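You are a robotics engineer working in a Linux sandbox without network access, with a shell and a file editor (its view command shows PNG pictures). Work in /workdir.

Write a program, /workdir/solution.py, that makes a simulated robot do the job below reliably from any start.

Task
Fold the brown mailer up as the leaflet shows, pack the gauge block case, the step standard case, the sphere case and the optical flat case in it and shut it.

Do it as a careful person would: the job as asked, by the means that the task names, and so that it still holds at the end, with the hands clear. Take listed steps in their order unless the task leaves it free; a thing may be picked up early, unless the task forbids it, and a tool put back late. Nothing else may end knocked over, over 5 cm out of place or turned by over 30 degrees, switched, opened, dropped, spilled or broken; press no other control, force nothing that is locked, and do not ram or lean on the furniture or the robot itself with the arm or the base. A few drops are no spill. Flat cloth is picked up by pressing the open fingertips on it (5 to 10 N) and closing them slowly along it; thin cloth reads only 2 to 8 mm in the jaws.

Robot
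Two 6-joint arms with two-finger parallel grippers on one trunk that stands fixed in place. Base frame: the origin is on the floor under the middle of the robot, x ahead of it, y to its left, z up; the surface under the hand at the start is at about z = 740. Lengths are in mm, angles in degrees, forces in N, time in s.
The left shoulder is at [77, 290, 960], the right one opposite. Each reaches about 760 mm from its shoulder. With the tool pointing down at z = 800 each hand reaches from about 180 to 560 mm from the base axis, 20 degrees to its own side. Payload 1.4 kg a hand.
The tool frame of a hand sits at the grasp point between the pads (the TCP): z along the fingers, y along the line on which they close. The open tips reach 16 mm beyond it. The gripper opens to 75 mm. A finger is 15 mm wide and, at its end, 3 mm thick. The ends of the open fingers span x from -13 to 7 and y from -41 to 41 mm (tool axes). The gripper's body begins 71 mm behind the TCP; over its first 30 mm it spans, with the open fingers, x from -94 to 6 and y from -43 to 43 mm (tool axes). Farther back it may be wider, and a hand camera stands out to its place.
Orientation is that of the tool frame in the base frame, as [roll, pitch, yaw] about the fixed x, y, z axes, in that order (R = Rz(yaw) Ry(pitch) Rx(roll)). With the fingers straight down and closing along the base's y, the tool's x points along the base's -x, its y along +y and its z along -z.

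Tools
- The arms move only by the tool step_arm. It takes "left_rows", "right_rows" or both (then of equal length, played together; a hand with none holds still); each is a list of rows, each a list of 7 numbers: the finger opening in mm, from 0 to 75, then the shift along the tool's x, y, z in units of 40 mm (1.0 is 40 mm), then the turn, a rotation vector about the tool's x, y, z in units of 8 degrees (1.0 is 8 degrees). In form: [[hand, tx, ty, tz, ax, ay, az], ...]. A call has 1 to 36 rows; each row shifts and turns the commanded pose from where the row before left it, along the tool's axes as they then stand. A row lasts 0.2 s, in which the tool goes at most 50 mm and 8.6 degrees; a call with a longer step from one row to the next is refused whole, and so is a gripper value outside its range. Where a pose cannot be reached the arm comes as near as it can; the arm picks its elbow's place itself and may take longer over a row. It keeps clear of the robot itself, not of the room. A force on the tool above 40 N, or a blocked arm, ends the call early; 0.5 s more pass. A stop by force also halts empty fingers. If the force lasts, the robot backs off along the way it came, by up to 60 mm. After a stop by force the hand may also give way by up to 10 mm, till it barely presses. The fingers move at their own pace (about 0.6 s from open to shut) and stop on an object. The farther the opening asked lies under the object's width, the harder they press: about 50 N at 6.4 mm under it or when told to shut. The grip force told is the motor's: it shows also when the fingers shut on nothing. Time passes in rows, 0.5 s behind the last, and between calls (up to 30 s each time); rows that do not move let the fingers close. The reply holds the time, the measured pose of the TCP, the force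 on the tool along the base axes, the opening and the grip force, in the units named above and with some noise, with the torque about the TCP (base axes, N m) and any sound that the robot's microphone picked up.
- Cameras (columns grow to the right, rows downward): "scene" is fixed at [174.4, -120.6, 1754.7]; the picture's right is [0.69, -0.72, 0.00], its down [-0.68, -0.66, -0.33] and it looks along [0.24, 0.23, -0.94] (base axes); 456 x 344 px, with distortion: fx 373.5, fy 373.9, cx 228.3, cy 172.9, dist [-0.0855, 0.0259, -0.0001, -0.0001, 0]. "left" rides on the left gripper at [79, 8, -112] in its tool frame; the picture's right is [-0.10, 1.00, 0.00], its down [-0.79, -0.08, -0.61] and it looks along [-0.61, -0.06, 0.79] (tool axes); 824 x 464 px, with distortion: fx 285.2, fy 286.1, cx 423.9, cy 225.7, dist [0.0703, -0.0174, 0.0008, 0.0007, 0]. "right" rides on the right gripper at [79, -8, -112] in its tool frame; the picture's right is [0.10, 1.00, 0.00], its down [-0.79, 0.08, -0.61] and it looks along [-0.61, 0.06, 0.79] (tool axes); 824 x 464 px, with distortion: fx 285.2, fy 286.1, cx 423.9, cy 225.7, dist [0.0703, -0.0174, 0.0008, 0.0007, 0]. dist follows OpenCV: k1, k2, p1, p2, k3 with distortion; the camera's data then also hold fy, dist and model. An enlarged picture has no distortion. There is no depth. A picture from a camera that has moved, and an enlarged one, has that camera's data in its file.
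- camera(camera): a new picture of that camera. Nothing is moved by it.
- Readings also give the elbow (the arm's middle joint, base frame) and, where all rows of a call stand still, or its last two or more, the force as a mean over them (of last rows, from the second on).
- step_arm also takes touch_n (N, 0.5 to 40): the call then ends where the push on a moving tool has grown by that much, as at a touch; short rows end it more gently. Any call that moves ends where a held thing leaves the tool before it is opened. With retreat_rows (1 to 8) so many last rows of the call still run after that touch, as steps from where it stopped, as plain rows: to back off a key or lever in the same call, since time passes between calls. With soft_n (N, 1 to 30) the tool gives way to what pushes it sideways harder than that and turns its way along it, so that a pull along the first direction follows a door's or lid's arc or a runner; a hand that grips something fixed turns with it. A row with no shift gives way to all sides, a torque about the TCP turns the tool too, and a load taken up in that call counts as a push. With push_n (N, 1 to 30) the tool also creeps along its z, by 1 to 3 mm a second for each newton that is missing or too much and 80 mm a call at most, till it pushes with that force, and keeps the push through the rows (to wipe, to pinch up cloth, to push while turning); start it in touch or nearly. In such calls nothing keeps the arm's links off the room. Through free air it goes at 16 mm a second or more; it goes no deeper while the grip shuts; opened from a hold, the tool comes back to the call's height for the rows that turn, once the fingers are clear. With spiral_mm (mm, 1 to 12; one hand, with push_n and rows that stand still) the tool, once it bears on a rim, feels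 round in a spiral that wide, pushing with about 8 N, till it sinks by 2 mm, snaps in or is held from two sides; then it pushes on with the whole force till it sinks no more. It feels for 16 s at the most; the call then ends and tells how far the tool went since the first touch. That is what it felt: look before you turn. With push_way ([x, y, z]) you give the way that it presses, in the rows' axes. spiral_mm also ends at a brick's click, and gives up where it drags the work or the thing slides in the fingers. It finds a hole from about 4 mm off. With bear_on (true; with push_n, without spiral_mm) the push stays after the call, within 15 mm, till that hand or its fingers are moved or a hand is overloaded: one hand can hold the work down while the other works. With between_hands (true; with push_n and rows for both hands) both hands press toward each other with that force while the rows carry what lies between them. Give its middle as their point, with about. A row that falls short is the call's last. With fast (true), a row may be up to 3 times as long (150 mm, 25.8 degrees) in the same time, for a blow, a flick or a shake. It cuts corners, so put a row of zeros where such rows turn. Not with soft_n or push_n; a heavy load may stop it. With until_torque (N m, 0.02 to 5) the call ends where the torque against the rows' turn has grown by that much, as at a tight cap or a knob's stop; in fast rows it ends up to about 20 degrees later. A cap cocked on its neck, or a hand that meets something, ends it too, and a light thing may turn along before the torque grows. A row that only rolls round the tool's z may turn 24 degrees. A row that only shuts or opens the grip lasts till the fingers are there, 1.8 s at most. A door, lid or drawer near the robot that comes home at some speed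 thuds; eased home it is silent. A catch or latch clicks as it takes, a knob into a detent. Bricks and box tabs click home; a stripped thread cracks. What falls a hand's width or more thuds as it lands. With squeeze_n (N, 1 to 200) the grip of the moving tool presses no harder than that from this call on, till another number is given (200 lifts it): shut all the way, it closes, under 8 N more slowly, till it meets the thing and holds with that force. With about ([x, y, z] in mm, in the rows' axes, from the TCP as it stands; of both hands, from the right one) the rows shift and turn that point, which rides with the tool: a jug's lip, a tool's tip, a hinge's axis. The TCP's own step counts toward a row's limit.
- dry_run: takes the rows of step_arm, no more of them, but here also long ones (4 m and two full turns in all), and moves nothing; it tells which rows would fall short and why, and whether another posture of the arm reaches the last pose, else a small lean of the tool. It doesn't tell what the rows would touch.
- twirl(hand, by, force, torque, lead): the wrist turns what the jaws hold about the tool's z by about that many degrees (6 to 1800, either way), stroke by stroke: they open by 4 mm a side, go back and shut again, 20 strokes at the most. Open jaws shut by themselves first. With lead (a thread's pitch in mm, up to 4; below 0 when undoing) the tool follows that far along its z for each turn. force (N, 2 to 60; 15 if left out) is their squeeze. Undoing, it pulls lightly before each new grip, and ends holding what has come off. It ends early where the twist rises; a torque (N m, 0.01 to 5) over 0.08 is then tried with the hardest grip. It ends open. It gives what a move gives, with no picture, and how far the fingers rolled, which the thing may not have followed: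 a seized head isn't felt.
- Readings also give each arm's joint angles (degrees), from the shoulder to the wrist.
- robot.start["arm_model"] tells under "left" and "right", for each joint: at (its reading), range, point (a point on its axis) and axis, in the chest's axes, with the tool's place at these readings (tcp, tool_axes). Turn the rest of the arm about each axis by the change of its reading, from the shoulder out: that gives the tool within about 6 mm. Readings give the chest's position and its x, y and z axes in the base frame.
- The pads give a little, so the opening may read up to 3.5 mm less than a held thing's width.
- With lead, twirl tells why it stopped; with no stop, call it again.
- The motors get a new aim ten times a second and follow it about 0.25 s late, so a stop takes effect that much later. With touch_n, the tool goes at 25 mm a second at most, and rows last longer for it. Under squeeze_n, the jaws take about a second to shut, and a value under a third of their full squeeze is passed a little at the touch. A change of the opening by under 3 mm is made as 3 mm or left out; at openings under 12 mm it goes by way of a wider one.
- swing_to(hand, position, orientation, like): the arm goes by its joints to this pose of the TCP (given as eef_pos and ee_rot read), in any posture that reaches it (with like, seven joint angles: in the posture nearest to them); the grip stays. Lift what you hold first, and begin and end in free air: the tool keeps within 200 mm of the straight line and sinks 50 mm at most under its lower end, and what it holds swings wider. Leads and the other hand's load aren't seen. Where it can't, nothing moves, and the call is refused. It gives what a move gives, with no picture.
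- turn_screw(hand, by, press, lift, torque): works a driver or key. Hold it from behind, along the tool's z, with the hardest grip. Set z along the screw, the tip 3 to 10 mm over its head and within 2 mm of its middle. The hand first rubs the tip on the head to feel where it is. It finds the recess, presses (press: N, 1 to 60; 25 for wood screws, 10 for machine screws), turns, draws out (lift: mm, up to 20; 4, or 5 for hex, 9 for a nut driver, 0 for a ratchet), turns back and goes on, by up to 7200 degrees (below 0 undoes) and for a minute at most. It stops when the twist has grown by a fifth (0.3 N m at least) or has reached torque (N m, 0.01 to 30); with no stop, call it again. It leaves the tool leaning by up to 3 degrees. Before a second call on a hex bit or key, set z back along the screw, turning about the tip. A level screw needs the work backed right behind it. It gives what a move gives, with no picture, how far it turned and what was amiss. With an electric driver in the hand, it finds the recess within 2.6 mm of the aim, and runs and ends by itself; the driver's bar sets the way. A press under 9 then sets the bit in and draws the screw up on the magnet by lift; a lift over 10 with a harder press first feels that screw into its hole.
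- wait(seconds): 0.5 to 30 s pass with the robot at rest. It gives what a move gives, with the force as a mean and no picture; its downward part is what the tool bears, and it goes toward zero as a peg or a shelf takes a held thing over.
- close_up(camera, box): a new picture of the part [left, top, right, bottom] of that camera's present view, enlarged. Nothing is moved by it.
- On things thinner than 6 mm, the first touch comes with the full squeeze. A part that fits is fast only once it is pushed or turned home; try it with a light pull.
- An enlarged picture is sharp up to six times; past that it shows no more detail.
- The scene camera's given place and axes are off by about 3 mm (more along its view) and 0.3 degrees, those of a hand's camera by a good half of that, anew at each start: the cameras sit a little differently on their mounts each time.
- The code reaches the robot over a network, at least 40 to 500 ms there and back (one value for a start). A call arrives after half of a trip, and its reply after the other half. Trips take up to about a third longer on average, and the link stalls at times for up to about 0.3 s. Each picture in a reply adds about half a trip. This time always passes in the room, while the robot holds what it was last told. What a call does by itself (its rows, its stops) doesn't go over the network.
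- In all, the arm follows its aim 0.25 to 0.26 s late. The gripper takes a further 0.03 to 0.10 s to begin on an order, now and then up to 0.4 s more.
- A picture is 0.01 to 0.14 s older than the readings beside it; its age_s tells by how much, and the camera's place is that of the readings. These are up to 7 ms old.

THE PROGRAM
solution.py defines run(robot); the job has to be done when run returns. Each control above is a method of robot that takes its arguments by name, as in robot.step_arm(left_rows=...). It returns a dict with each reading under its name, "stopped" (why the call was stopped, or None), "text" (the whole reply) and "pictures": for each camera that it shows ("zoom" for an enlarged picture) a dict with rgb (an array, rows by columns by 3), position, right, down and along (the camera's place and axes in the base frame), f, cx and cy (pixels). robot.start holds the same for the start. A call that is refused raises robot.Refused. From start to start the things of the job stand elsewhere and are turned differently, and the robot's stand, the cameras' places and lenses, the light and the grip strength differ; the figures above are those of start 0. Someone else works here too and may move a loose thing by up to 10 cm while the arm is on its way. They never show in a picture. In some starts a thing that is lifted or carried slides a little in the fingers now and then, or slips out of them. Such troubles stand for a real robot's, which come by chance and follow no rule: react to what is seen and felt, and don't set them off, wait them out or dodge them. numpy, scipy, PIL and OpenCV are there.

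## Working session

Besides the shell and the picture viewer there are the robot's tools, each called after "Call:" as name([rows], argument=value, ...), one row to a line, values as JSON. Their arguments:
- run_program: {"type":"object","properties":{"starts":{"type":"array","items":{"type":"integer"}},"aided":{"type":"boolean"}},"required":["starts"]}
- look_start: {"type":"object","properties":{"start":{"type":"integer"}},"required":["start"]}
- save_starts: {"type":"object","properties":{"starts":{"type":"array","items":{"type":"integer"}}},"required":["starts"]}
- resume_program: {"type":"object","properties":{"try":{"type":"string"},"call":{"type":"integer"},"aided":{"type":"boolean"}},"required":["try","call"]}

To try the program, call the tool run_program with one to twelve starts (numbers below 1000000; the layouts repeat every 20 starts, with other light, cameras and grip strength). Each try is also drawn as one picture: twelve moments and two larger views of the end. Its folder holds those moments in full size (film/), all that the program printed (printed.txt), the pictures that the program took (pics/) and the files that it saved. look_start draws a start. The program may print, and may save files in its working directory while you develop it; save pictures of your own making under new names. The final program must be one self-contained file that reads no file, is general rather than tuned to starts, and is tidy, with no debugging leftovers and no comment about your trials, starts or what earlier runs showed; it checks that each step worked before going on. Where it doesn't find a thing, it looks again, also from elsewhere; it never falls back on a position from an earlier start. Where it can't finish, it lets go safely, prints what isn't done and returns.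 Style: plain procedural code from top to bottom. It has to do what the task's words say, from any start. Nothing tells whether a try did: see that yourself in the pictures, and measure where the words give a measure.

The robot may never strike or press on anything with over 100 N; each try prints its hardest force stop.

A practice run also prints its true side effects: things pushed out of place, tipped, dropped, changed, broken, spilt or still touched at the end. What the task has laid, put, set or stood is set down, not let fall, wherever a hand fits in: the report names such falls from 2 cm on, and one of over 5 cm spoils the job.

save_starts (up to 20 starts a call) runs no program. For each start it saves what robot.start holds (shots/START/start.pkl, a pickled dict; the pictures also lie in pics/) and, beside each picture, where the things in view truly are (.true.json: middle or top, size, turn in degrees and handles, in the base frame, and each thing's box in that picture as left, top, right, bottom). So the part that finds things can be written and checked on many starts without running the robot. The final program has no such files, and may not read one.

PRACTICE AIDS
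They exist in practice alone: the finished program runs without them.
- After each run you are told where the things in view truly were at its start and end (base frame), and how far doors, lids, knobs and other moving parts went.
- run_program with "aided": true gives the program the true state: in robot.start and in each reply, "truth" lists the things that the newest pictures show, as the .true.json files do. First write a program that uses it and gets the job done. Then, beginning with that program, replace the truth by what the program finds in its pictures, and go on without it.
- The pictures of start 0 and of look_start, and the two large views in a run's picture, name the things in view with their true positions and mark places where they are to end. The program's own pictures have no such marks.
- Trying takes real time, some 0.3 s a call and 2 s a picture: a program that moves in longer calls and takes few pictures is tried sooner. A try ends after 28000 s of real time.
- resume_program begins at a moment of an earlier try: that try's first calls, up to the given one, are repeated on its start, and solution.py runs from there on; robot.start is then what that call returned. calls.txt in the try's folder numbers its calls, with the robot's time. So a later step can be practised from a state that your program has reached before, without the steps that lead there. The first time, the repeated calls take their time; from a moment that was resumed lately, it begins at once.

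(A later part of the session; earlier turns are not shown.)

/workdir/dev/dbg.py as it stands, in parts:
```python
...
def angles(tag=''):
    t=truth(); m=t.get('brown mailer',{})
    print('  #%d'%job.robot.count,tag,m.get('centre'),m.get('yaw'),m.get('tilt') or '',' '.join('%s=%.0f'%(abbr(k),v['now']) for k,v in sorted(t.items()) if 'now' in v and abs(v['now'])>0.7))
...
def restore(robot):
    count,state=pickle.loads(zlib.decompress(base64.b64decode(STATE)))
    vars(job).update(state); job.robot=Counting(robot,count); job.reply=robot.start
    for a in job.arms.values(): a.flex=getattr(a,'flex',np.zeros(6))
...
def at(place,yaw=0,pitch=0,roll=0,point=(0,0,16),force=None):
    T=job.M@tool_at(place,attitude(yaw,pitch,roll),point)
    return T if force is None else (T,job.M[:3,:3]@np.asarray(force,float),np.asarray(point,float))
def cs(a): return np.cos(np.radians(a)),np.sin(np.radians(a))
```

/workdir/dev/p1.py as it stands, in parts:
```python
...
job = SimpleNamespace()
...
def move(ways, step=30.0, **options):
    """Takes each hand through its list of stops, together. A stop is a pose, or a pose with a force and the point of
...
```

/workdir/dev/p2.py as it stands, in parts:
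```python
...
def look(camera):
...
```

```bash
cd /workdir; cat dev/p2.py
```

```text
# ---------------------------------------------------------------- the mailer's shape

THICK = 3.0


def both_sides(half):
    return half + [(u, -v) for u, v in half[::-1]]


def make_panels():
    """For each panel: its parent, a point of its crease, the way out from the crease and its outline in the blank."""
    panels = {
        'floor': (None, (0, 0), (1, 0), both_sides([(-54, 88.2), (54, 88.2)])),
        'front': ('floor', (-54, 0), (-1, 0),
                  both_sides([(-100.3, 0.1), (-102.3, 6.3), (-106, 9.8), (-111.1, 11.2), (-111.1, 85), (-54, 85)])),
        'back': ('floor', (54, 0), (1, 0), both_sides([(54, 85), (112.2, 85)])),
        'lid': ('back', (112, 0), (1, 0), both_sides([(112.2, 77.3), (216.7, 77.3)])),
        'tuck': ('lid', (216.5, 0), (1, 0),
                 both_sides([(216.7, 72), (246, 72), (254.4, 70.3), (261.7, 65.4), (266.3, 58.4), (268.1, 50)]))}
    ear = [(57.3, 85), (57.3, 129.9), (61.3, 134), (93.4, 134), (107.5, 109.5), (109.2, 85)]
    paired = {
        'front ear': ('front', 85, [(-u, v) for u, v in ear]),
        'back ear': ('back', 85, ear),
        'outer': ('floor', 88.2, [(-53.8, 88.2), (-55.1, 95), (-55, 146.3), (55, 146.3), (55.1, 95), (53.8, 88.2)]),
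        'top': ('outer', 146.3, [(-51, 146.3), (-50.5, 153), (50.5, 153), (51, 146.3)]),
        'inner': ('top', 153, [(-50.5, 153), (-47.7, 208), (-39, 208), (-36.6, 210.6), (-19.8, 210.6), (-17.3, 208),
                               (17.3, 208), (19.8, 210.6), (36.6, 210.6), (39, 208), (47.7, 208), (50.5, 153)]),
        'wing': ('lid', 77, [(115.1, 77.3), (115.9, 84.5), (119.5, 92.7), (125.3, 100.5), (134.4, 109.2),
                             (147.5, 118.6), (159, 125.3), (192.5, 125.3), (209.9, 77.3)])}
    for side, s in SIGN.items():
        for name, (parent, v, outline) in paired.items():
            panels[side + ' ' + name] = (parent if parent in panels else side + ' ' + parent, (0, s * v), (0, s),
                                         [(a, s * b) for a, b in outline])
    return panels


def make_rim():
    """Points along the rim of every panel: their places, the rim's direction there and the panel's number."""
    places, ways, owners = [], [], []
    for k, name in enumerate(NAMES):
        corners = np.array(PANELS[name][3], float)
        for a, b in zip(corners, np.roll(corners, -1, 0)):
            count = int(np.linalg.norm(b - a) / 5)
            for s in (np.arange(count) + 0.5) / max(count, 1):
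                places.append([*(a + (b - a) * s), 0])
                ways.append([*unit(b - a), 0])
                owners.append(k)
    return np.array(places), np.array(ways), np.array(owners)


def make_outline(name):
    corners = np.array(PANELS[name][3], float)
    return np.vstack([np.linspace(a, b, max(1, int(np.linalg.norm(b - a) / 15)), endpoint=False)
                      for a, b in zip(corners, np.roll(corners, -1, 0))])


PANELS = make_panels()
NAMES = list(PANELS)
RIM, RIM_WAY, RIM_OWNER = make_rim()
OUTLINES = [make_outline(name) for name in NAMES]


def panel_frames(angles):
    """Where each panel's flat coordinates go, in the mailer's frame, at these crease angles."""
    frames = {'floor': np.eye(4)}
    for name in NAMES[1:]:
        parent, crease, out, _ = PANELS[name]
        R, c = turn((out[1], -out[0], 0), angles.get(name, 0.0)), np.array([*crease, THICK / 2])
        frames[name] = frames[parent] @ pose(c - R @ c, R)
    return frames


# ---------------------------------------------------------------- pictures

def camera_pose(picture):
    U, _, V = np.linalg.svd(np.array([picture['right'], picture['down'], picture['along']], float).T)
    return pose(picture['position'], U @ V)


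def to_pixels(picture, X):
    """Pixels of points given in the camera's frame."""
    depth = np.maximum(X[..., 2], 1e-3)
    x, y = X[..., 0] / depth, X[..., 1] / depth
    if 'dist' in picture:
        k1, k2, p1, p2, _ = picture['dist']
        r2 = np.minimum(x * x + y * y, 3.5)
        g = 1 + k1 * r2 + k2 * r2 * r2
        x, y = x * g + 2 * p1 * x * y + p2 * (r2 + 2 * x * x), y * g + p1 * (r2 + 2 * y * y) + 2 * p2 * x * y
    return np.clip(np.stack([picture['f'] * x + picture['cx'], picture.get('fy', picture['f']) * y + picture['cy']], -1),
                   -5000, 5000)


def sample(image, pixels):
    return cv2.remap(image, pixels[..., 0].astype(np.float32), pixels[..., 1].astype(np.float32), cv2.INTER_LINEAR,
                     borderMode=cv2.BORDER_REPLICATE)


def make_view(picture, C):
    """A picture with its camera's pose and its colours, taken against those of the table top."""
    image = cv2.GaussianBlur(picture['rgb'].astype(np.float32), (0, 0), 0.8) + 2
    logs = np.log(image)
    warm, green, light = logs[..., 0] - logs[..., 2], logs[..., 1] - (logs[..., 0] + logs[..., 2]) / 2, image.mean(2)
    bright = light > 0.6 * np.percentile(light, 85)
    table = bright & (warm < np.percentile(warm[bright], 15) + 0.12)
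    warm, green, light = warm - np.median(warm[table]), green - np.median(green[table]), light / np.median(light[table])
    card = (warm > 0.42) & (warm < 1.05) & (green > -0.12) & (green < 0.16)
    return SimpleNamespace(picture=picture, C=C, warm=warm, green=green, light=light, card=card.astype(np.float32),
                           bare=((warm < 0.3) & (light > 0.5)).astype(np.float32))


def look(camera):
    picture = job.robot.camera(camera=camera)['pictures'][camera]
    if camera == 'scene':
        return make_view(picture, camera_pose(picture))
    mount = invert(read_pose(job.reply, camera)) @ camera_pose(picture)
    view = make_view(picture, where(camera) @ mount)
    view.hand, view.mount, view.q = camera, mount, joints_now(camera)
    return view


def silhouette(picture, frames):
    """The rim points on the mailer's outline, for panel frames in the camera's frame: their flat places, panels,
    pixels and outward normals."""
    rows, columns = picture['rgb'].shape[:2]
    mask = np.zeros((rows, columns), np.uint8)
    for T, outline in zip(frames, OUTLINES):
        for w in (0, THICK / 2, THICK):
            X = carry(T, np.c_[outline, np.full(len(outline), w)])
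            if (X[:, 2] > 10).sum() > 2:
                cv2.fillPoly(mask, [np.round(to_pixels(picture, X[X[:, 2] > 10]) * 8).astype(np.int32)], 1, shift=3)
    middle = RIM + [0, 0, THICK / 2]
    X = placed(frames, middle, RIM_OWNER)
    pixels = to_pixels(picture, X)
    along = to_pixels(picture, placed(frames, middle + RIM_WAY, RIM_OWNER)) - pixels
    size = np.linalg.norm(along, axis=1)
    normals = np.c_[along[:, 1], -along[:, 0]] / np.maximum(size, 1e-6)[:, None]
    ok = ((X[:, 2] > 30) & (np.hypot(X[:, 0], X[:, 1]) < 1.7 * X[:, 2]) & (pixels > 5).all(1)
          & (pixels < [columns - 6, rows - 6]).all(1) & (size > 0.25 * picture['f'] / np.maximum(X[:, 2], 1)))
    rise = ((to_pixels(picture, placed(frames, RIM + [0, 0, THICK], RIM_OWNER)) - pixels) * normals).sum(1)
    ahead, behind = [sample(mask, (pixels + s * (np.abs(rise) + 2.5)[:, None] * normals)[None])[0] for s in (1, -1)]
    ok &= ahead != behind
    outward = np.where(ahead < behind, 1, -1)
    places = np.c_[RIM[:, :2], np.where(rise * outward > 0, THICK, 0)]
    return (places[ok], RIM_OWNER[ok], to_pixels(picture, placed(frames, places, RIM_OWNER))[ok],
            (normals * outward[:, None])[ok])


def placed(frames, places, owners):
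    return np.einsum('nij,nj->ni', frames[owners, :3, :3], places) + frames[owners, :3, 3]


def find_edges(view, pixels, normals, reach):
    """How far along each normal the card gives way to a lit background, and whether it does."""
    s = np.arange(-reach - 3, reach + 3.01, 0.5)
    line = pixels[:, None] + s[None, :, None] * normals[:, None]
    warm, light, green = sample(view.warm, line), sample(view.light, line), sample(view.green, line)
    inside, outside, slope, s = warm[:, :-12], warm[:, 12:], warm[:, 4:-8] - warm[:, 8:-4], s[6:-6]
    ok = (inside > 0.35) & (outside < 0.3) & (inside - outside > 0.3) & (light[:, 12:] > 0.5) & (green[:, :-12] > -0.12)
    k = np.clip(np.argmax(np.where(ok, slope * (1 - 0.4 * np.abs(s) / reach), -1), 1), 1, len(s) - 2)
    i = np.arange(len(pixels))
    a, b, c = slope[i, k - 1], slope[i, k], slope[i, k + 1]
    return s[k] + 0.5 * np.clip(0.5 * (a - c) / np.minimum(a - 2 * b + c, -1e-4), -1, 1), ok[i, k] & (b > 0.15)


def frames_in(C, M, angles):
    return invert(C) @ M @ np.array(list(panel_frames(angles).values()))


def place_camera(view, M):
    """The camera's pose as the outline of the flat blank at M shows it, or None."""
    picture, C = view.picture, view.C
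    _, _, pixels, normals = silhouette(picture, frames_in(C, M, {}))
    if len(pixels) < 60:
        return None
    steps = np.arange(-48, 49, 3.0)
    shifts = np.stack(np.meshgrid(steps, steps), -1).reshape(-1, 1, 2)
    score = (sample(cv2.GaussianBlur(view.card, (0, 0), 3), pixels - 6 * normals + shifts)
             * sample(cv2.GaussianBlur(view.bare, (0, 0), 3), pixels + 6 * normals + shifts)).sum(1)
    dx, dy = np.degrees(shifts[np.argmax(score), 0] / picture['f']) * 0.85
    C = nudge(C, np.array([0, 0, 0, dy, -dx, 0]))
    for reach in (16, 12, 8, 6, 4, 3):
        places, owners, pixels, normals = silhouette(picture, frames_in(C, M, {}))
        if len(pixels) < 60:
            return None
        off, ok = find_edges(view, pixels, normals, reach)
        X, normals, goal = carry(M, places[ok]), normals[ok], ((pixels * normals).sum(1) + off)[ok]
        for _ in range(3):
            misses = np.array([(to_pixels(picture, carry(invert(nudge(C, d)), X)) * normals).sum(1) - goal
                               for d in np.vstack([np.zeros(6), np.eye(6) * 0.01])])
            J, weight = (misses[1:] - misses[0]).T / 0.01, 1 / (1 + (misses[0] * 4 / reach) ** 2)
            C = nudge(C, -np.linalg.solve(J.T @ (J * weight[:, None]) + np.eye(6) * reach * 0.02, J.T @ (weight * misses[0])))
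    good = np.abs(misses[0]) < 1
    return C if good.sum() > 70 and good.mean() > 0.75 else None


def search_blank(views):
    """The pose at which the flat blank best explains the card and the bare table in the views."""
    cell, half = 4.0, 80
    xs, ys = np.arange(-150, 1100, cell), np.arange(-700, 800, cell)
    ground = np.stack([*np.meshgrid(xs, ys, indexing='ij'), np.full((len(xs), len(ys)), TABLE)], -1)
    seen = np.zeros(ground.shape[:2], np.float32)
    for view, trust in views:
        X = carry(invert(view.C), ground)
        pixels = to_pixels(view.picture, X)
        inside = (X[..., 2] > 50) & (pixels > 0).all(-1) & (pixels < view.card.shape[::-1]).all(-1)
        seen += trust * inside * sample(view.card - view.bare * (view.warm < 0.15), pixels)
    best = (-np.inf, None)
    for yaw in range(-70, 71, 2):
        shape = np.zeros((2 * half + 1, 2 * half + 1), np.uint8)
        for outline in OUTLINES:
            corners = (outline @ turn(UP, yaw)[:2, :2].T / cell + half)[:, ::-1]
            cv2.fillPoly(shape, [np.round(corners * 8).astype(np.int32)], 1, shift=3)
        pattern = 2.0 * shape - cv2.dilate(shape, np.ones((11, 11), np.uint8))
        _, score, _, (j, i) = cv2.minMaxLoc(cv2.matchTemplate(seen, pattern.astype(np.float32), cv2.TM_CCORR))
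        best = max(best, (score, on_table(xs[i + half], ys[j + half], yaw)), key=lambda b: b[0])
    return best[1]


# ---------------------------------------------------------------- calibration

def parked(hand):
    return pose([270, SIGN[hand] * 370, 1000], attitude())


def fit_errors(arm):
    """Fits the arm's errors to the poses that its camera saw. Gives each view's miss in mm."""
    torques = [weight_torques(arm, q) for q, _ in arm.views]

    def misses(x):
        errors = USUAL_ERRORS + x * ERROR_SPREAD
        offs = [invert(true_pose(arm, q, errors, t)) @ T for (q, T), t in zip(arm.views, torques)]
        return np.concatenate([np.r_[D[:3, 3] / 0.7, cv2.Rodrigues(D[:3, :3])[0].ravel() * 400] for D in offs] + [x * 0.5])

    found = least_squares(misses, (arm.errors - USUAL_ERRORS) / ERROR_SPREAD, loss='soft_l1', f_scale=2.0, max_nfev=6,
                          diff_step=1e-3)
    arm.errors = USUAL_ERRORS + found.x * ERROR_SPREAD
    return np.linalg.norm(found.fun[:-len(found.x)].reshape(-1, 6)[:, :3], axis=1) * 0.7


def calibrate(hand):
    """Looks at the flat blank from the postures that the job uses, and learns where the hand truly is."""
    arm, s = job.arms[hand], SIGN[hand]
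    stops = [(-20, 110, 170, 0, 10, 0), (-60, 170, 90, 10, 0, -20), (0, 170, 80, -60, 10, 0), (70, 120, 100, -100, 25, 0),
             (130, 60, 130, -70, 10, 15), (40, 0, 90, -30, 0, 20), (-30, -40, 110, -10, 25, -15), (-80, 10, 80, 20, 20, 0),
             (-60, 60, 70, -80, 30, -15), (0, 90, 70, -90, 0, 15)]
    for u, v, w, yaw, pitch, roll in stops:
        T = job.M @ tool_at([u, s * v, w], attitude(s * yaw, pitch, s * roll))
        if room_in_joints(hand, T) < 3:
            continue
        move({hand: [T, T]}, step=40)
        view = look(hand)
        C = place_camera(view, job.M)
        if C is not None:
            arm.views.append((view.q, C @ invert(view.mount)))
            if len(arm.views) == 1:
                fit_errors(arm)
                arm.aim = true_pose(arm, arm.q)
    if len(arm.views) < 5:
        return False
    misses = fit_errors(arm)
    arm.aim = true_pose(arm, arm.q)
    move({hand: [pose(arm.aim[:3, 3] + 100 * UP, arm.aim[:3, :3]), parked(hand)]}, step=40)
    print(hand, 'misses', misses.round(1), 'errors', arm.errors.round(1))
    return np.sort(misses)[-2] < 3


def begin(robot):
    job.robot, job.reply = robot, robot.start
    job.arms = {hand: make_arm(robot.start, hand) for hand in HANDS}
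    job.angles = {}


def find_blank():
    for hand in HANDS:
        job.arms[hand].grip = 0
    first = [(make_view(p, camera_pose(p)), 1.0 if name == 'scene' else 0.3) for name, p in job.robot.start['pictures'].items()]
    move({hand: parked(hand) for hand in HANDS}, step=40)
    job.M = search_blank(first + [(look('scene'), 1.0)])
    for hand in HANDS:
        calibrate(hand)
```

```bash
cd /workdir; cat dev/dbg.py dev/geo.py dev/off.py dev/mk.sh; cat dev/e8.py; cat dev/e9.py
```

```text
# ================= development helpers
import pickle, base64, time, zlib
np.set_printoptions(precision=1, suppress=True, linewidth=200)
SHORT={'front wall':'front','back wall':'back','outer wall':'outer','inner wall':'inner','wall top':'top','lid wing':'wing','tuck flap':'tuck','lid flap':'tuck'}
def truth():
    out={}
    for t in job.reply.get('truth',[]):
        n=t['name'].replace('brown mailer ','')
        for a,b in SHORT.items(): n=n.replace(a,b)
        out[n]=t
    return out
def abbr(k): return k if ' ' not in k else k[0].upper()+''.join(w[:2] if i<len(k.split())-2 else w[:3] for i,w in enumerate(k.split()[1:]))
def angles(tag=''):
    t=truth(); m=t.get('brown mailer',{})
    print('  #%d'%job.robot.count,tag,m.get('centre'),m.get('yaw'),m.get('tilt') or '',' '.join('%s=%.0f'%(abbr(k),v['now']) for k,v in sorted(t.items()) if 'now' in v and abs(v['now'])>0.7))
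def show(tag,hand,point=(0,0,16)):
    T=invert(job.M)@where(hand); A=invert(job.M)@job.arms[hand].aim
    print(tag,hand[0],carry(T,point),'err',carry(T,point)-carry(A,point),'a%.1f'%apart(T,A)[1],'F',-job.M[:3,:3].T@job.reply[hand+'_force'],'op',job.reply[hand+'_opening'],job.reply['stopped'] or '')
class Counting:
    def __init__(s,robot,count=0): s.robot=robot; s.start=robot.start; s.Refused=robot.Refused; s.count=count
    def __getattr__(s,name):
        f=getattr(s.robot,name)
        def g(**k):
            s.count+=1; r=f(**k)
            if 'truth' in r and hasattr(job,'reply'): job.reply['truth']=r['truth']
            if r.get('stopped') and 'as was asked' not in r['stopped']: print('STOPPED',s.count,r['stopped'][:200])
            for key in r:
                if not ('joints allow' in key or key in ('taken','stops so far','t','stopped','text','pictures','truth','chest position','chest axes') or key.split('_')[-1] in ('pos','rot','force','torque','opening','joint angles','elbow')): print('NOTE',s.count,key,':',str(r[key])[:260])
            return r
        return g
def checkpoint(name):
    state={k:v for k,v in vars(job).items() if k not in ('robot','reply')}
    pickle.dump((job.robot.count,state),open('ck_%s.pkl'%name,'wb')); print('checkpoint',name,'call',job.robot.count)
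def restore(robot):
    count,state=pickle.loads(zlib.decompress(base64.b64decode(STATE)))
    vars(job).update(state); job.robot=Counting(robot,count); job.reply=robot.start
    for a in job.arms.values(): a.flex=getattr(a,'flex',np.zeros(6))
def overlay(view,name,M=None,ang=None,C=None):
    im=(255*(view.picture['rgb']/255.)**0.6).astype(np.uint8).copy()
    for T,o in zip(frames_in(view.C if C is None else C,job.M if M is None else M,job.angles if ang is None else ang),OUTLINES):
        X=carry(T,np.c_[o,np.full(len(o),THICK/2)]); X=X[X[:,2]>10]
        if len(X)>2: cv2.polylines(im,[np.round(to_pixels(view.picture,X)*8).astype(np.int32)],True,(255,255,0),1,cv2.LINE_AA,shift=3)
    cv2.imwrite(name+'.png',im[...,::-1])
def at(place,yaw=0,pitch=0,roll=0,point=(0,0,16),force=None):
    T=job.M@tool_at(place,attitude(yaw,pitch,roll),point)
    return T if force is None else (T,job.M[:3,:3]@np.asarray(force,float),np.asarray(point,float))
def cs(a): return np.cos(np.radians(a)),np.sin(np.radians(a))

# ================= offline geometry (dev only)
from scipy.spatial import cKDTree
def _poly_pts(poly,h):
    poly=np.array(poly,float); pts=[np.linspace(a,b,max(1,int(np.linalg.norm(b-a)/h*1.5)),endpoint=False) for a,b in zip(poly,np.roll(poly,-1,0))]
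    lo,hi=poly.min(0),poly.max(0)
    g=[(x,y) for x in np.arange(lo[0],hi[0],h) for y in np.arange(lo[1],hi[1],h) if cv2.pointPolygonTest(poly.astype(np.float32),(x,y),False)>0]
    return np.vstack(pts+([np.array(g)] if g else []))
def _box(x,y,z,h=8):
    ax=[np.linspace(a,b,max(2,int((b-a)/h)+2)) for a,b in (x,y,z)]
    G=np.stack(np.meshgrid(*ax,indexing='ij'),-1); m=np.ones(G.shape[:3],bool); m[1:-1,1:-1,1:-1]=False
    return G[m]
def _cyl(a,b,r,h=10):
    a,b=np.array(a,float),np.array(b,float); d=unit(b-a); e=unit(np.cross(d,[.3,.5,.8])); f=np.cross(d,e)
    ph=np.linspace(0,2*np.pi,int(6.3*r/h)+2,endpoint=False); ring=np.outer(np.cos(ph),e)+np.outer(np.sin(ph),f)
    return np.vstack([p+r*ring for p in np.linspace(a,b,int(np.linalg.norm(b-a)/h)+2)]+[a+r/2*ring,b+r/2*ring])
_F=_poly_pts([(6,16),(-6,16),(-22,-8),(-52,-35),(-90,-52),(-90,-62),(6,-62)],5)
_FT=np.interp(-_F[:,1],[-16,10,35,55],[2.7,8,18,27])
_BODY=np.vstack([_box((-94,7),(-48,48),(-85,-62)),_cyl((-44,0,-85),(-44,0,-135),30),_box((-20,95),(-12,12),(-135,-118)),_box((66,98),(-22,22),(-140,-105))])
def finger_pts(op): return np.vstack([np.c_[_F[:,0],s*(op/2+t),_F[:,1]] for s in (1,-1) for t in (0*_FT,_FT)])
def hand_pts(T,op): return carry(T,np.vstack([finger_pts(op),_BODY]))
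def arm_pts(hand,q):
    T,ax,pt=chain(job.arms[hand],q); z=ax[5]*np.sign(ax[5]@T[:3,2]); w=pt[5]-z*35; out=unit(pt[4]-w)
    return np.vstack([_cyl(pt[5],pt[5]-z*62,31),_cyl(w,w+out*85,31),_cyl(pt[3]-ax[3]*36,pt[3]+ax[3]*36,33),_cyl(pt[3],w+out*60,28),_cyl(pt[3],pt[2]+(pt[3]-pt[2])*.1,36,16)])
PANEL_PTS={n:_poly_pts(PANELS[n][3],5) for n in NAMES}
def card_pts(ang,M=None):
    fr=panel_frames(ang); M=job.M if M is None else M
    return {n:carry(M@fr[n],np.c_[p,np.full(len(p),1.5)]) for n,p in PANEL_PTS.items()}
def gap(A,B): return cKDTree(A).query(B,distance_upper_bound=150)[0].min()
Q0=np.array([25.0,45,80,45,90,0])
def examine(poses,ang=None,ops={},quiet=False,tag=''):
    """poses: hand -> stop. prints joints, room, clearances."""
    res={}; clouds={}; cmd={}
    for h,stop in poses.items():
        T,F,pt=stop if isinstance(stop,tuple) else (stop,np.zeros(3),np.zeros(3))
        a=job.arms[h]; q,short=solve_true(a,T,Q0); _,ax,P=chain(a,q)
        dq=jacobian(ax,P,carry(T,pt))[:3].T@F/1000/STIFFNESS; qc=q+dq
        room=-short if short>.5 else min(min((x-a.limits[:,0]).min(),(a.limits[:,1]-x).min(),x[2]-12) for x in (q,qc))
        H=hand_pts(T,ops.get(h,0)); A=arm_pts(h,q); clouds[h]=np.vstack([H,A]); Tc=chain(a,qc)[0]
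        cmd[h]=(hand_pts(Tc,ops.get(h,0)),arm_pts(h,qc))
        far=np.linalg.norm(H-carry(T,(0,0,16)),axis=1)>ops.get(h,0)/2+14
        r=dict(q=q,room=room,off=apart(Tc,T),table=clouds[h][np.r_[far,np.ones(len(A),bool)]][:,2].min()-TABLE,minx=min(clouds[h][:len(H)+400,0].min(),cmd[h][0][:,0].min()))
        if ang is not None:
            tr=cKDTree(clouds[h]); tf=cKDTree(clouds[h][np.r_[far,np.ones(len(A),bool)]])
            r['card']={n:round(tf.query(p,distance_upper_bound=60)[0].min()-1.5) for n,p in card_pts(ang).items() if tf.query(p,distance_upper_bound=14)[0].min()<14}
        res[h]=r
    if len(poses)==2:
        res['hands']=gap(clouds['left'],clouds['right']); res['cmd']=min(gap(cmd['left'][1],np.vstack(cmd['right'])),gap(cmd['right'][1],np.vstack(cmd['left'])))
    if not quiet:
        print(tag,*['%s q%s room %.0f off %.0f/%.0f tab %.0f x %.0f %s |'%(h[0],res[h]['q'].round().astype(int).tolist(),res[h]['room'],*res[h]['off'],res[h]['table'],res[h]['minx'],res[h].get('card','')) for h in poses],*['%s %.0f'%(k,min(res[k],999)) for k in ('hands','cmd') if k in res])
    res['clouds']=clouds
    return res
def draw(res,ang,size=420,scale=0.85):
    """three views in the mailer's frame: from the front, from the left, from above"""
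    Mi=invert(job.M); ims=[]
    fr=panel_frames(ang)
    for ax in (((0,-1,0),(0,0,-1),(0,0,110)),((-1,0,0),(0,0,-1),(20,0,110)),((0,-1,0),(-1,0,0),(20,0,0))):
        im=np.full((size,size,3),255,np.uint8); A=np.array(ax[:2],float); P=lambda X:((X-ax[2])@A.T*scale+size/2)
        for h,c in (('left',(230,150,150)),('right',(150,200,150))):
            if h in res['clouds']:
                for p in P(carry(Mi,res['clouds'][h])).astype(int): cv2.circle(im,tuple(p.tolist()),1,c,-1)
        for n in NAMES:
            o=np.array(PANELS[n][3],float); cv2.polylines(im,[(P(carry(fr[n],np.c_[o,np.full(len(o),1.5)]))*8).astype(np.int32)],True,(0,60,140),1,cv2.LINE_AA,shift=3)
        ims.append(im)
    return np.hstack(ims)
def offline(x=370,y=0,yaw=0):
    st=pickle.load(open('/workdir/shots/0/start.pkl','rb')); job.arms={h:make_arm(st,h) for h in HANDS}; job.M=on_table(x,y,yaw); job.angles={}
# offline loader: exec the parts, no robot
import pickle,sys,json,glob
def load(*parts):
    g={}
    exec(''.join(open('/workdir/dev/%s.py'%p).read() for p in parts),g); return g
#!/bin/bash
# mk.sh [-c checkpoint.pkl] files...
cd /workdir
CK=""
if [ "$1" = "-c" ]; then CK=$2; shift 2; fi
cat "$@" > solution.py
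if [ -n "$CK" ]; then python3 -c "
import base64,zlib,sys
print('STATE=%r'%base64.b64encode(zlib.compress(open('$CK','rb').read())))" >> solution.py; fi
python3 -m py_compile solution.py
def run(robot):
    restore(robot)
    tip=(6,0,16)
    job.arms['left'].grip=75
    far=lambda w,F=None,roll=4,op=75,u=-42: at([u,45,w],-90,15,roll,(5,op/2+1,16),F)
    both=lambda tag:(show(tag,'left',(5,job.reply['left_opening']/2+1,16)),show(tag,'left',(5,-job.reply['left_opening']/2-1,16)),print(job.reply['left_gripper_force']),angles())
    move({'left':[far(120),far(15)]}); settle('left')
    look('left')
    mid=lambda F,op=75:(far(3,None,3,op),job.M[:3,:3]@np.array(F,float),np.array([5,10,16.]))
    move({'left':[far(5),mid([0,0,-5]),mid([0,0,-10]),mid([0,0,-15]),mid([0,0,-20])]}); both('down')
    job.arms['left'].grip=50
    move({'left':[mid([0,0,-20],70)]*6},squeeze_n=12); both('shut')
    for rolls in ((3,2,1,0),(-2,-4,-6,-9),(-15,-20,),(-30,)):
        move({'left':[far(3,[0,0,-20],roll,job.reply['left_opening'],-44) for roll in rolls]}); both(str(rolls))
    look('left')
    set_grip('left',75,squeeze_n=200); angles('open')
    move({'left':[far(3,None,-30,75),far(40,None,-30,75),far(100,None,0,75)]}); look('left'); angles('released')
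def run(robot):
    restore(robot)
    tip=(5,0,16); pad=(0,37.5,16)
    hold=lambda w,F=None,v=-70: at([-77,v,w],80,25,0,tip,F)
    job.arms['left'].grip=75
    pry=lambda v,w,F=None,roll=-10: at([-77,v,w],0,0,roll,pad,F)
    move({'right':[hold(120),hold(15)],'left':[pry(145,120),pry(138,15)]}); settle('left','right')
    look('left')
    move({'right':[hold(3),hold(3,[0,0,-6]),hold(3,[0,0,-12]),hold(3,[0,0,-16]),hold(3,[0,0,-20])],'left':[pry(138,5),pry(138,0,[0,0,-4])]}); show('down','left',pad); show('hold','right',tip)
    move({'left':[pry(134,0,[0,-4,-4]),pry(134,0,[0,-6,-4]),pry(134,0,[0,-8,-4])]}); show('push','left',pad); show('hold','right',tip); angles()
    for ths in ((5,10),(15,22,30),(40,50)):
        way=[]
        for th in ths:
            c,s=cs(th); way.append(pry(85+49*c,49*s,[0,-5*c-1*s,-5*s+1*c]))
        move({'left':way}); show(str(th),'left',pad); angles()
    move({'left':[pry(140,60)]}); angles('released')
    move({'left':[pry(150,100)]}); look('left'); angles()
    if truth()['left front ear']['now']<5: return
    checkpoint('pried')
    job.arms['left'].grip=0
    def p(th,r=42,off=5):
        c,s=cs(th); return at([-77,85+r*c+off*s,max(6,1.5+r*s-off*c)],0,0,-np.clip(90-th,10,35),(0,0,16))
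    move({'left':[at([-77,150,90],0,0,-35),at([-77,145,6],0,0,-35)]})
    for top in (70,100,120,140,160,175):
        move({'left':[p(th) for th in range(10,top,10)]+[p(top)]*2}); show(str(top),'left'); angles()
        move({'left':[p(th) for th in range(top,0,-10)]+[at([-77,145,6],0,0,-35)]}); angles('released')
    robot.wait(seconds=20); look('left'); angles('later')
```

View /workdir/pics/leaflet.png

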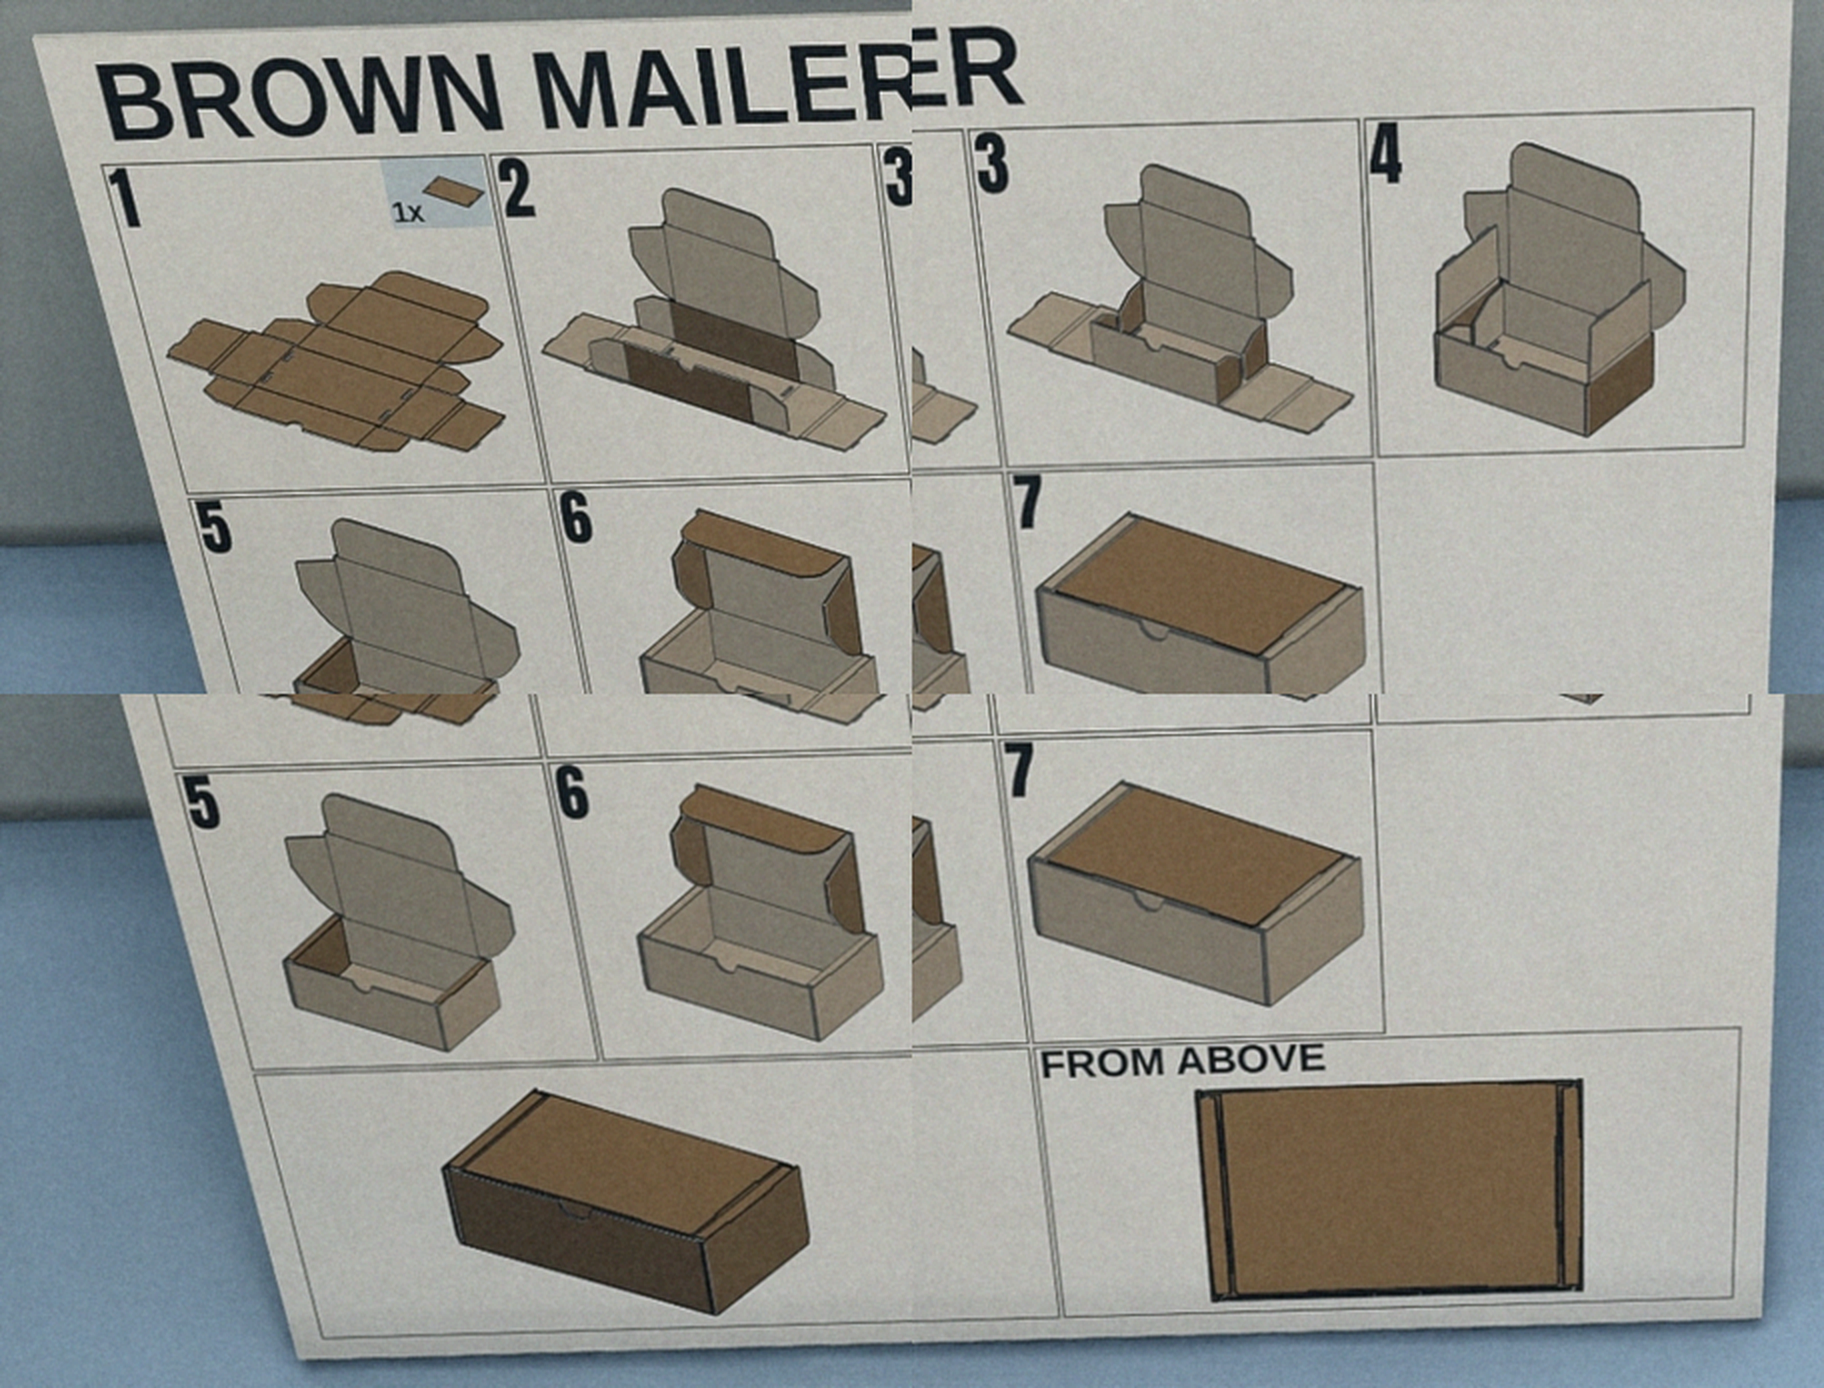

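View /workdir/start0/pics/000_scene.png

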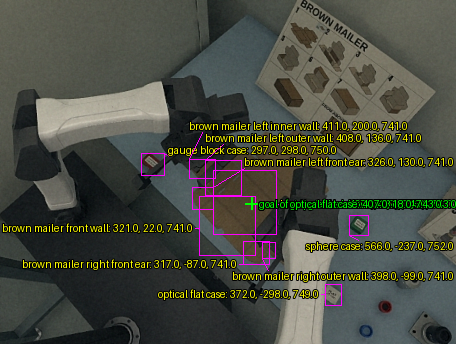

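```bash
cd /workdir; ls runs; for d in runs/02*; do echo == $d; ls $d | tr '\n' ' '; tail -5 $d/printed.txt | cut -c1-200; tail -3 $d/calls.txt | cut -c1-160; done; cat dev/e10.py
```

```text
002_start5
003_start0
004_start3
005_start5
006_start0
007_start0
008_start0
009_start0
010_start0
010_start3
010_start7
011_start0
012_start0
013_start0
014_start0
015_start0
016_start0
017_start0
018_start0
019_start0
020_start0
021_start0
022_start0
023_start0
== runs/020_start0
calls.txt film film.png pics printed.txt solution.py   #50  [405.0, 19.0, 742.0] -93.0  
30 l [-60.1  22.2  51.3] err [43.2 -7.8 22.8] a9.8 F [-0.4  0.9  0.5] op 74.6 
  #51  [405.0, 19.0, 742.0] -93.0  
50 l [-61.   29.2  57.7] err [29.7 -0.8 14.1] a6.7 F [-0.5 -0.6  0.3] op 74.6 
  #52  [405.0, 19.0, 742.0] -93.0  
50 92.1 s step_arm
51 93.4 s step_arm
52 94.6 s step_arm
== runs/021_start0
calls.txt film film.png pics printed.txt solution.py   #51  [400.0, 18.0, 741.0] -92.0  
NOTE 53 left_mean force : [-2.54, -0.01, 19.98]
NOTE 53 right_mean force : [-0.2, -0.13, -0.02]
  #53 open [400.0, 18.0, 741.0] -92.0  
  #55 released [400.0, 18.0, 742.0] -92.0  
53 94.9 s step_arm
54 98.3 s step_arm
55 98.6 s camera
== runs/022_start0
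calls.txt ck_pried.pkl film film.png pics printed.txt solution.py   #65 released [403.0, 18.0, 742.0] -93.0  Lfrear=77
175 l [-73.9  44.2  18. ] err [3.1 0.6 7.8] a0.8 F [ 1.   0.1 -0.9] op 0.0 
  #66  [403.0, 18.0, 742.0] -93.0  Lfrear=161
  #67 released [403.0, 18.0, 742.0] -93.0  Lfrear=87
  #68 later [403.0, 18.0, 742.0] -93.0  Lfrear=87
67 146.6 s step_arm
68 167.4 s wait
69 167.7 s camera
== runs/023_start0
calls.txt film film.png pics printed.txt solution.py   #51  [401.0, 19.0, 741.0] -92.0  front=33
NOTE 53 left_mean force : [-3.08, -0.15, 19.83]
NOTE 53 right_mean force : [-0.13, 0.01, -0.12]
  #53 open [401.0, 18.0, 742.0] -92.0  front=10
  #55 released [402.0, 18.0, 742.0] -92.0  front=10
53 96.4 s step_arm
54 99.5 s step_arm
55 99.8 s camera
def run(robot):
    import re
    begin(Counting(robot)); job.M=on_table(400,0,0)
    move({hand:parked(hand) for hand in HANDS},step=40)
    rng=np.random.default_rng(0); out=[]
    while len(out)<260:
        R={h:attitude(SIGN[h]*rng.uniform(-110,25),rng.uniform(-15,50),rng.uniform(-40,40)) for h in HANDS}
        op={h:rng.choice([0,0,75]) for h in HANDS}
        a=rng.uniform(-80,80); d=np.array([np.sin(np.radians(a)),np.cos(np.radians(a)),0]); off=np.array([rng.uniform(-60,60),0,rng.uniform(-40,40)])
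        c=np.array([rng.uniform(-40,40),rng.uniform(-40,40),60])
        P=lambda h,g: job.M@tool_at(c+SIGN[h]*(d*g+off/2),R[h])
        gs=np.linspace(150,-20,35)
        if min(room_in_joints(h,P(h,g)) for h in HANDS for g in (150,60,-20))<5: continue
        rows={}
        for h in HANDS:
            way=[job.arms[h].command]+[P(h,g) for g in gs]
            rows[h+'_rows']=[row_between(A,B,op[h]) for A,B in zip(way,way[1:])]
        r=job.robot.robot.dry_run(**rows)
        if len(out)<4: print(r['text'][:600])
        out.append(({h:[P(h,g) for g in gs] for h in HANDS},op,r['text']))
    pickle.dump(out,open('dry.pkl','wb'))
```

```bash
cd /workdir; sed -i "s/if not ('joints allow' in key or/if not ('joints allow' in key or 'mean force' in key or/" dev/dbg.py
cat runs/022_start0/printed.txt | cut -c1-150 | head -40
cat > dev/e11.py <<'E'
def run(robot):
    restore(robot)
    job.arms['left'].grip=0
    def p(th,r=42,off=5):
        c,s=cs(th); return at([-77,85+r*c+off*s,max(6,1.5+r*s-off*c)],0,0,-np.clip(90-th,10,35),(0,0,16))
    def b(th,r=38,off=-5):
        c,s=cs(th); return at([-77,85+r*c+off*s,max(3,1.5+r*s-off*c)],0,0,-10,(0,0,16))
    move({'left':[at([-77,150,90],0,0,-35),at([-77,145,6],0,0,-35)]})
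    move({'left':[p(th) for th in range(10,140,10)]+[p(140)]*2}); angles('140')
    move({'left':[p(th) for th in range(140,40,-10)]+[p(45,70),b(90,75),b(110,60),b(110)]}); look('left'); angles('released')
    for low in (55,40,20,0):
        move({'left':[b(th) for th in range(100,low,-10)]+[b(low)]*2}); angles('back to %d'%low)
        move({'left':[b(th) for th in range(low,110,10)]}); angles('released')
E
dev/mk.sh -c runs/022_start0/ck_pried.pkl dev/p1.py dev/p2.py dev/dbg.py dev/e11.py
```

```text
down l [-75.  138.4   1.8] err [2.  0.4 1.8] a0.5 F [-0.1  0.6 -2.3] op 74.6 
hold r [-78.7 -75.    1.7] err [-1.7 -5.  -1.3] a1.3 F [ -0.5  -1.3 -18.1] op 0.0 
push l [-76.1 134.1   1.8] err [0.9 0.1 1.8] a0.5 F [ 0.2 -9.4 -3.5] op 75.0 
hold r [-78.9 -75.3   1.6] err [-1.9 -5.3 -1.4] a1.4 F [ -0.4   0.5 -17.9] op 0.0 
  #48  [403.0, 18.0, 742.0] -93.0  
10 l [-75.5 133.1  12.9] err [ 1.5 -0.2  4.4] a0.4 F [ 0.4 -5.2  0.4] op 75.0 
  #49  [403.0, 18.0, 742.0] -93.0  Lfrear=13
30 l [-75.4 126.3  29.8] err [ 1.6 -1.1  5.3] a0.4 F [-0.5 -4.3 -0.7] op 75.0 
  #50  [403.0, 18.0, 742.0] -93.0  Lfrear=34
50 l [-76.2 114.9  42.2] err [ 0.8 -1.6  4.7] a0.5 F [ 1.3 -3.7 -2.6] op 74.8 
  #51  [403.0, 18.0, 742.0] -93.0  Lfrear=53
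  #52 released [403.0, 18.0, 742.0] -93.0  Lfrear=23
  #54  [403.0, 18.0, 742.0] -93.0  Lfrear=23
checkpoint pried call 54
70 l [-73.9 108.1  42.8] err [3.1 4.  3.6] a1.1 F [ 0.1 -0.8  0.3] op 0.0 
  #56  [403.0, 18.0, 742.0] -93.0  Lfrear=64
  #57 released [403.0, 18.0, 742.0] -93.0  Lfrear=31
100 l [-74.5  86.6  49.3] err [2.5 4.  5.6] a1.3 F [ 0.6 -1.6 -0.6] op 0.0 
  #58  [403.0, 18.0, 742.0] -93.0  Lfrear=91
  #59 released [403.0, 18.0, 742.0] -93.0  Lfrear=46
120 l [-74.6  71.2  44.9] err [2.4 2.9 4.5] a0.8 F [ 0.9 -1.4  0.7] op 0.0 
  #60  [403.0, 18.0, 742.0] -93.0  Lfrear=111
  #61 released [403.0, 18.0, 742.0] -93.0  Lfrear=57
140 l [-74.2  57.2  38.5] err [2.8 1.2 6.2] a0.9 F [ 0.2 -0.7 -1. ] op 0.0 
  #62  [403.0, 18.0, 742.0] -93.0  Lfrear=130
  #63 released [403.0, 18.0, 742.0] -93.0  Lfrear=68
160 l [-74.7  49.   29.1] err [2.3 1.8 8.5] a0.9 F [ 0.7 -0.3  0.5] op 0.0 
  #64  [403.0, 18.0, 742.0] -93.0  Lfrear=146
  #65 released [403.0, 18.0, 742.0] -93.0  Lfrear=77
175 l [-73.9  44.2  18. ] err [3.1 0.6 7.8] a0.8 F [ 1.   0.1 -0.9] op 0.0 
  #66  [403.0, 18.0, 742.0] -93.0  Lfrear=161
  #67 released [403.0, 18.0, 742.0] -93.0  Lfrear=87
  #68 later [403.0, 18.0, 742.0] -93.0  Lfrear=87
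```

Call:
resume_program(try="022_start0", call=54, aided=true)

```text
start 0: the program ran to its end; ended at 129 s after 12 calls; force stops 0; side effects: cal box front is still touched; picture: runs/024_start0/film.png
truly, at the start (base frame, mm): brown mailer middle [403.0, 18.0, 741.0], turned -92.0 degrees; gauge block case middle [297.0, 298.0, 750.0], turned -86.0 degrees; brown mailer inside top [407.0, 18.0, 743.0], turned -92.0 degrees; step standard case middle [411.0, 315.0, 749.0], turned 153.0 degrees; sphere case middle [566.0, -237.0, 752.0], turned 96.0 degrees; optical flat case middle [372.0, -298.0, 749.0], turned -82.0 degrees; brown mailer right front ear middle [317.0, -87.0, 741.0], turned to -0.0 degrees (shut 90.0, open 0.0); brown mailer right wall top middle [397.0, -132.0, 741.0], turned to 0.0 degrees (shut 90.0, open 0.0); brown mailer right inner wall middle [395.0, -163.0, 741.0], turned to 0.0 degrees (shut 90.0, open 0.0); brown mailer right outer wall middle [398.0, -99.0, 741.0], turned to -0.0 degrees (shut 90.0, open 0.0); brown mailer left front ear middle [326.0, 130.0, 741.0], turned to -0.0 degrees (shut 90.0, open 0.0); brown mailer front wall middle [321.0, 22.0, 741.0], turned to 0.0 degrees (shut 90.0, open 0.0); brown mailer left outer wall middle [408.0, 136.0, 741.0], turned to -0.0 degrees (shut 90.0, open 0.0); brown mailer left wall top middle [410.0, 168.0, 741.0], turned to 0.0 degrees (shut 90.0, open 0.0); brown mailer left inner wall middle [411.0, 200.0, 741.0], turned to 0.0 degrees (shut 90.0, open 0.0); brown mailer right back ear middle [480.0, -94.0, 741.0], turned to 0.0 degrees (shut 90.0, open 0.0)
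truly, at the end (base frame, mm): brown mailer middle [403.0, 18.0, 742.0], turned -93.0 degrees; gauge block case middle [297.0, 298.0, 750.0], turned -86.0 degrees; brown mailer inside top [407.0, 18.0, 743.0], turned -93.0 degrees; step standard case middle [411.0, 315.0, 749.0], turned 153.0 degrees; sphere case middle [566.0, -237.0, 752.0], turned 96.0 degrees; optical flat case middle [372.0, -298.0, 749.0], turned -82.0 degrees; brown mailer right front ear middle [317.0, -87.0, 742.0], turned to 0.1 degrees (shut 90.0, open 0.0); brown mailer left front ear middle [326.0, 126.0, 755.0], turned to 34.6 degrees (shut 90.0, open 0.0); brown mailer front wall middle [321.0, 22.0, 741.0], turned to 0.0 degrees (shut 90.0, open 0.0); brown mailer right outer wall middle [398.0, -99.0, 742.0], turned to 0.0 degrees (shut 90.0, open 0.0); brown mailer left outer wall middle [408.0, 135.0, 742.0], turned to -0.0 degrees (shut 90.0, open 0.0); brown mailer right wall top middle [397.0, -132.0, 742.0], turned to -0.0 degrees (shut 90.0, open 0.0); brown mailer left wall top middle [410.0, 168.0, 742.0], turned to -0.0 degrees (shut 90.0, open 0.0); brown mailer right inner wall middle [395.0, -163.0, 742.0], turned to -0.0 degrees (shut 90.0, open 0.0); brown mailer left inner wall middle [411.0, 199.0, 742.0], turned to -0.0 degrees (shut 90.0, open 0.0); brown mailer right back ear middle [480.0, -94.0, 742.0], turned to 0.0 degrees (shut 90.0, open 0.0)
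truly, parts that move: brown mailer right front ear turns from 90 (shut) to 0 (open) degrees: -0 at the start, -0 to 0.1 on the way, 0.1 at the end; brown mailer right wall top turns from 90 (shut) to 0 (open) degrees: 0 at the start, 0 to 0 on the way, -0 at the end; brown mailer right inner wall turns from 90 (shut) to 0 (open) degrees: 0 at the start, 0 to 0 on the way, -0 at the end; brown mailer right outer wall turns from 90 (shut) to 0 (open) degrees: -0 at the start, -0 to -0 on the way, 0 at the end; brown mailer left front ear turns from 90 (shut) to 0 (open) degrees: -0 at the start, -0 to 127.6 on the way, 34.6 at the end; brown mailer front wall turns from 90 (shut) to 0 (open) degrees: 0 at the start, 0 to 0 on the way, 0 at the end; brown mailer left outer wall turns from 90 (shut) to 0 (open) degrees: -0 at the start, -0 to -0 on the way, -0 at the end; brown mailer left wall top turns from 90 (shut) to 0 (open) degrees: 0 at the start, 0 to 0 on the way, -0 at the end
  #56 140 [403.0, 18.0, 742.0] -93.0  Lfrear=128
  #58 released [403.0, 18.0, 742.0] -93.0  Lfrear=67
  #59 back to 55 [403.0, 18.0, 742.0] -93.0  Lfrear=60
  #60 released [403.0, 18.0, 742.0] -93.0  Lfrear=60
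  #61 back to 40 [403.0, 18.0, 742.0] -93.0  Lfrear=49
  #62 released [403.0, 18.0, 742.0] -93.0  Lfrear=52
  #63 back to 20 [403.0, 18.0, 742.0] -93.0  Lfrear=30
  #64 released [403.0, 18.0, 742.0] -93.0  Lfrear=51
  #65 back to 0 [403.0, 18.0, 742.0] -93.0  Lfrear=12
  #66 released [403.0, 18.0, 742.0] -93.0  Lfrear=35
```

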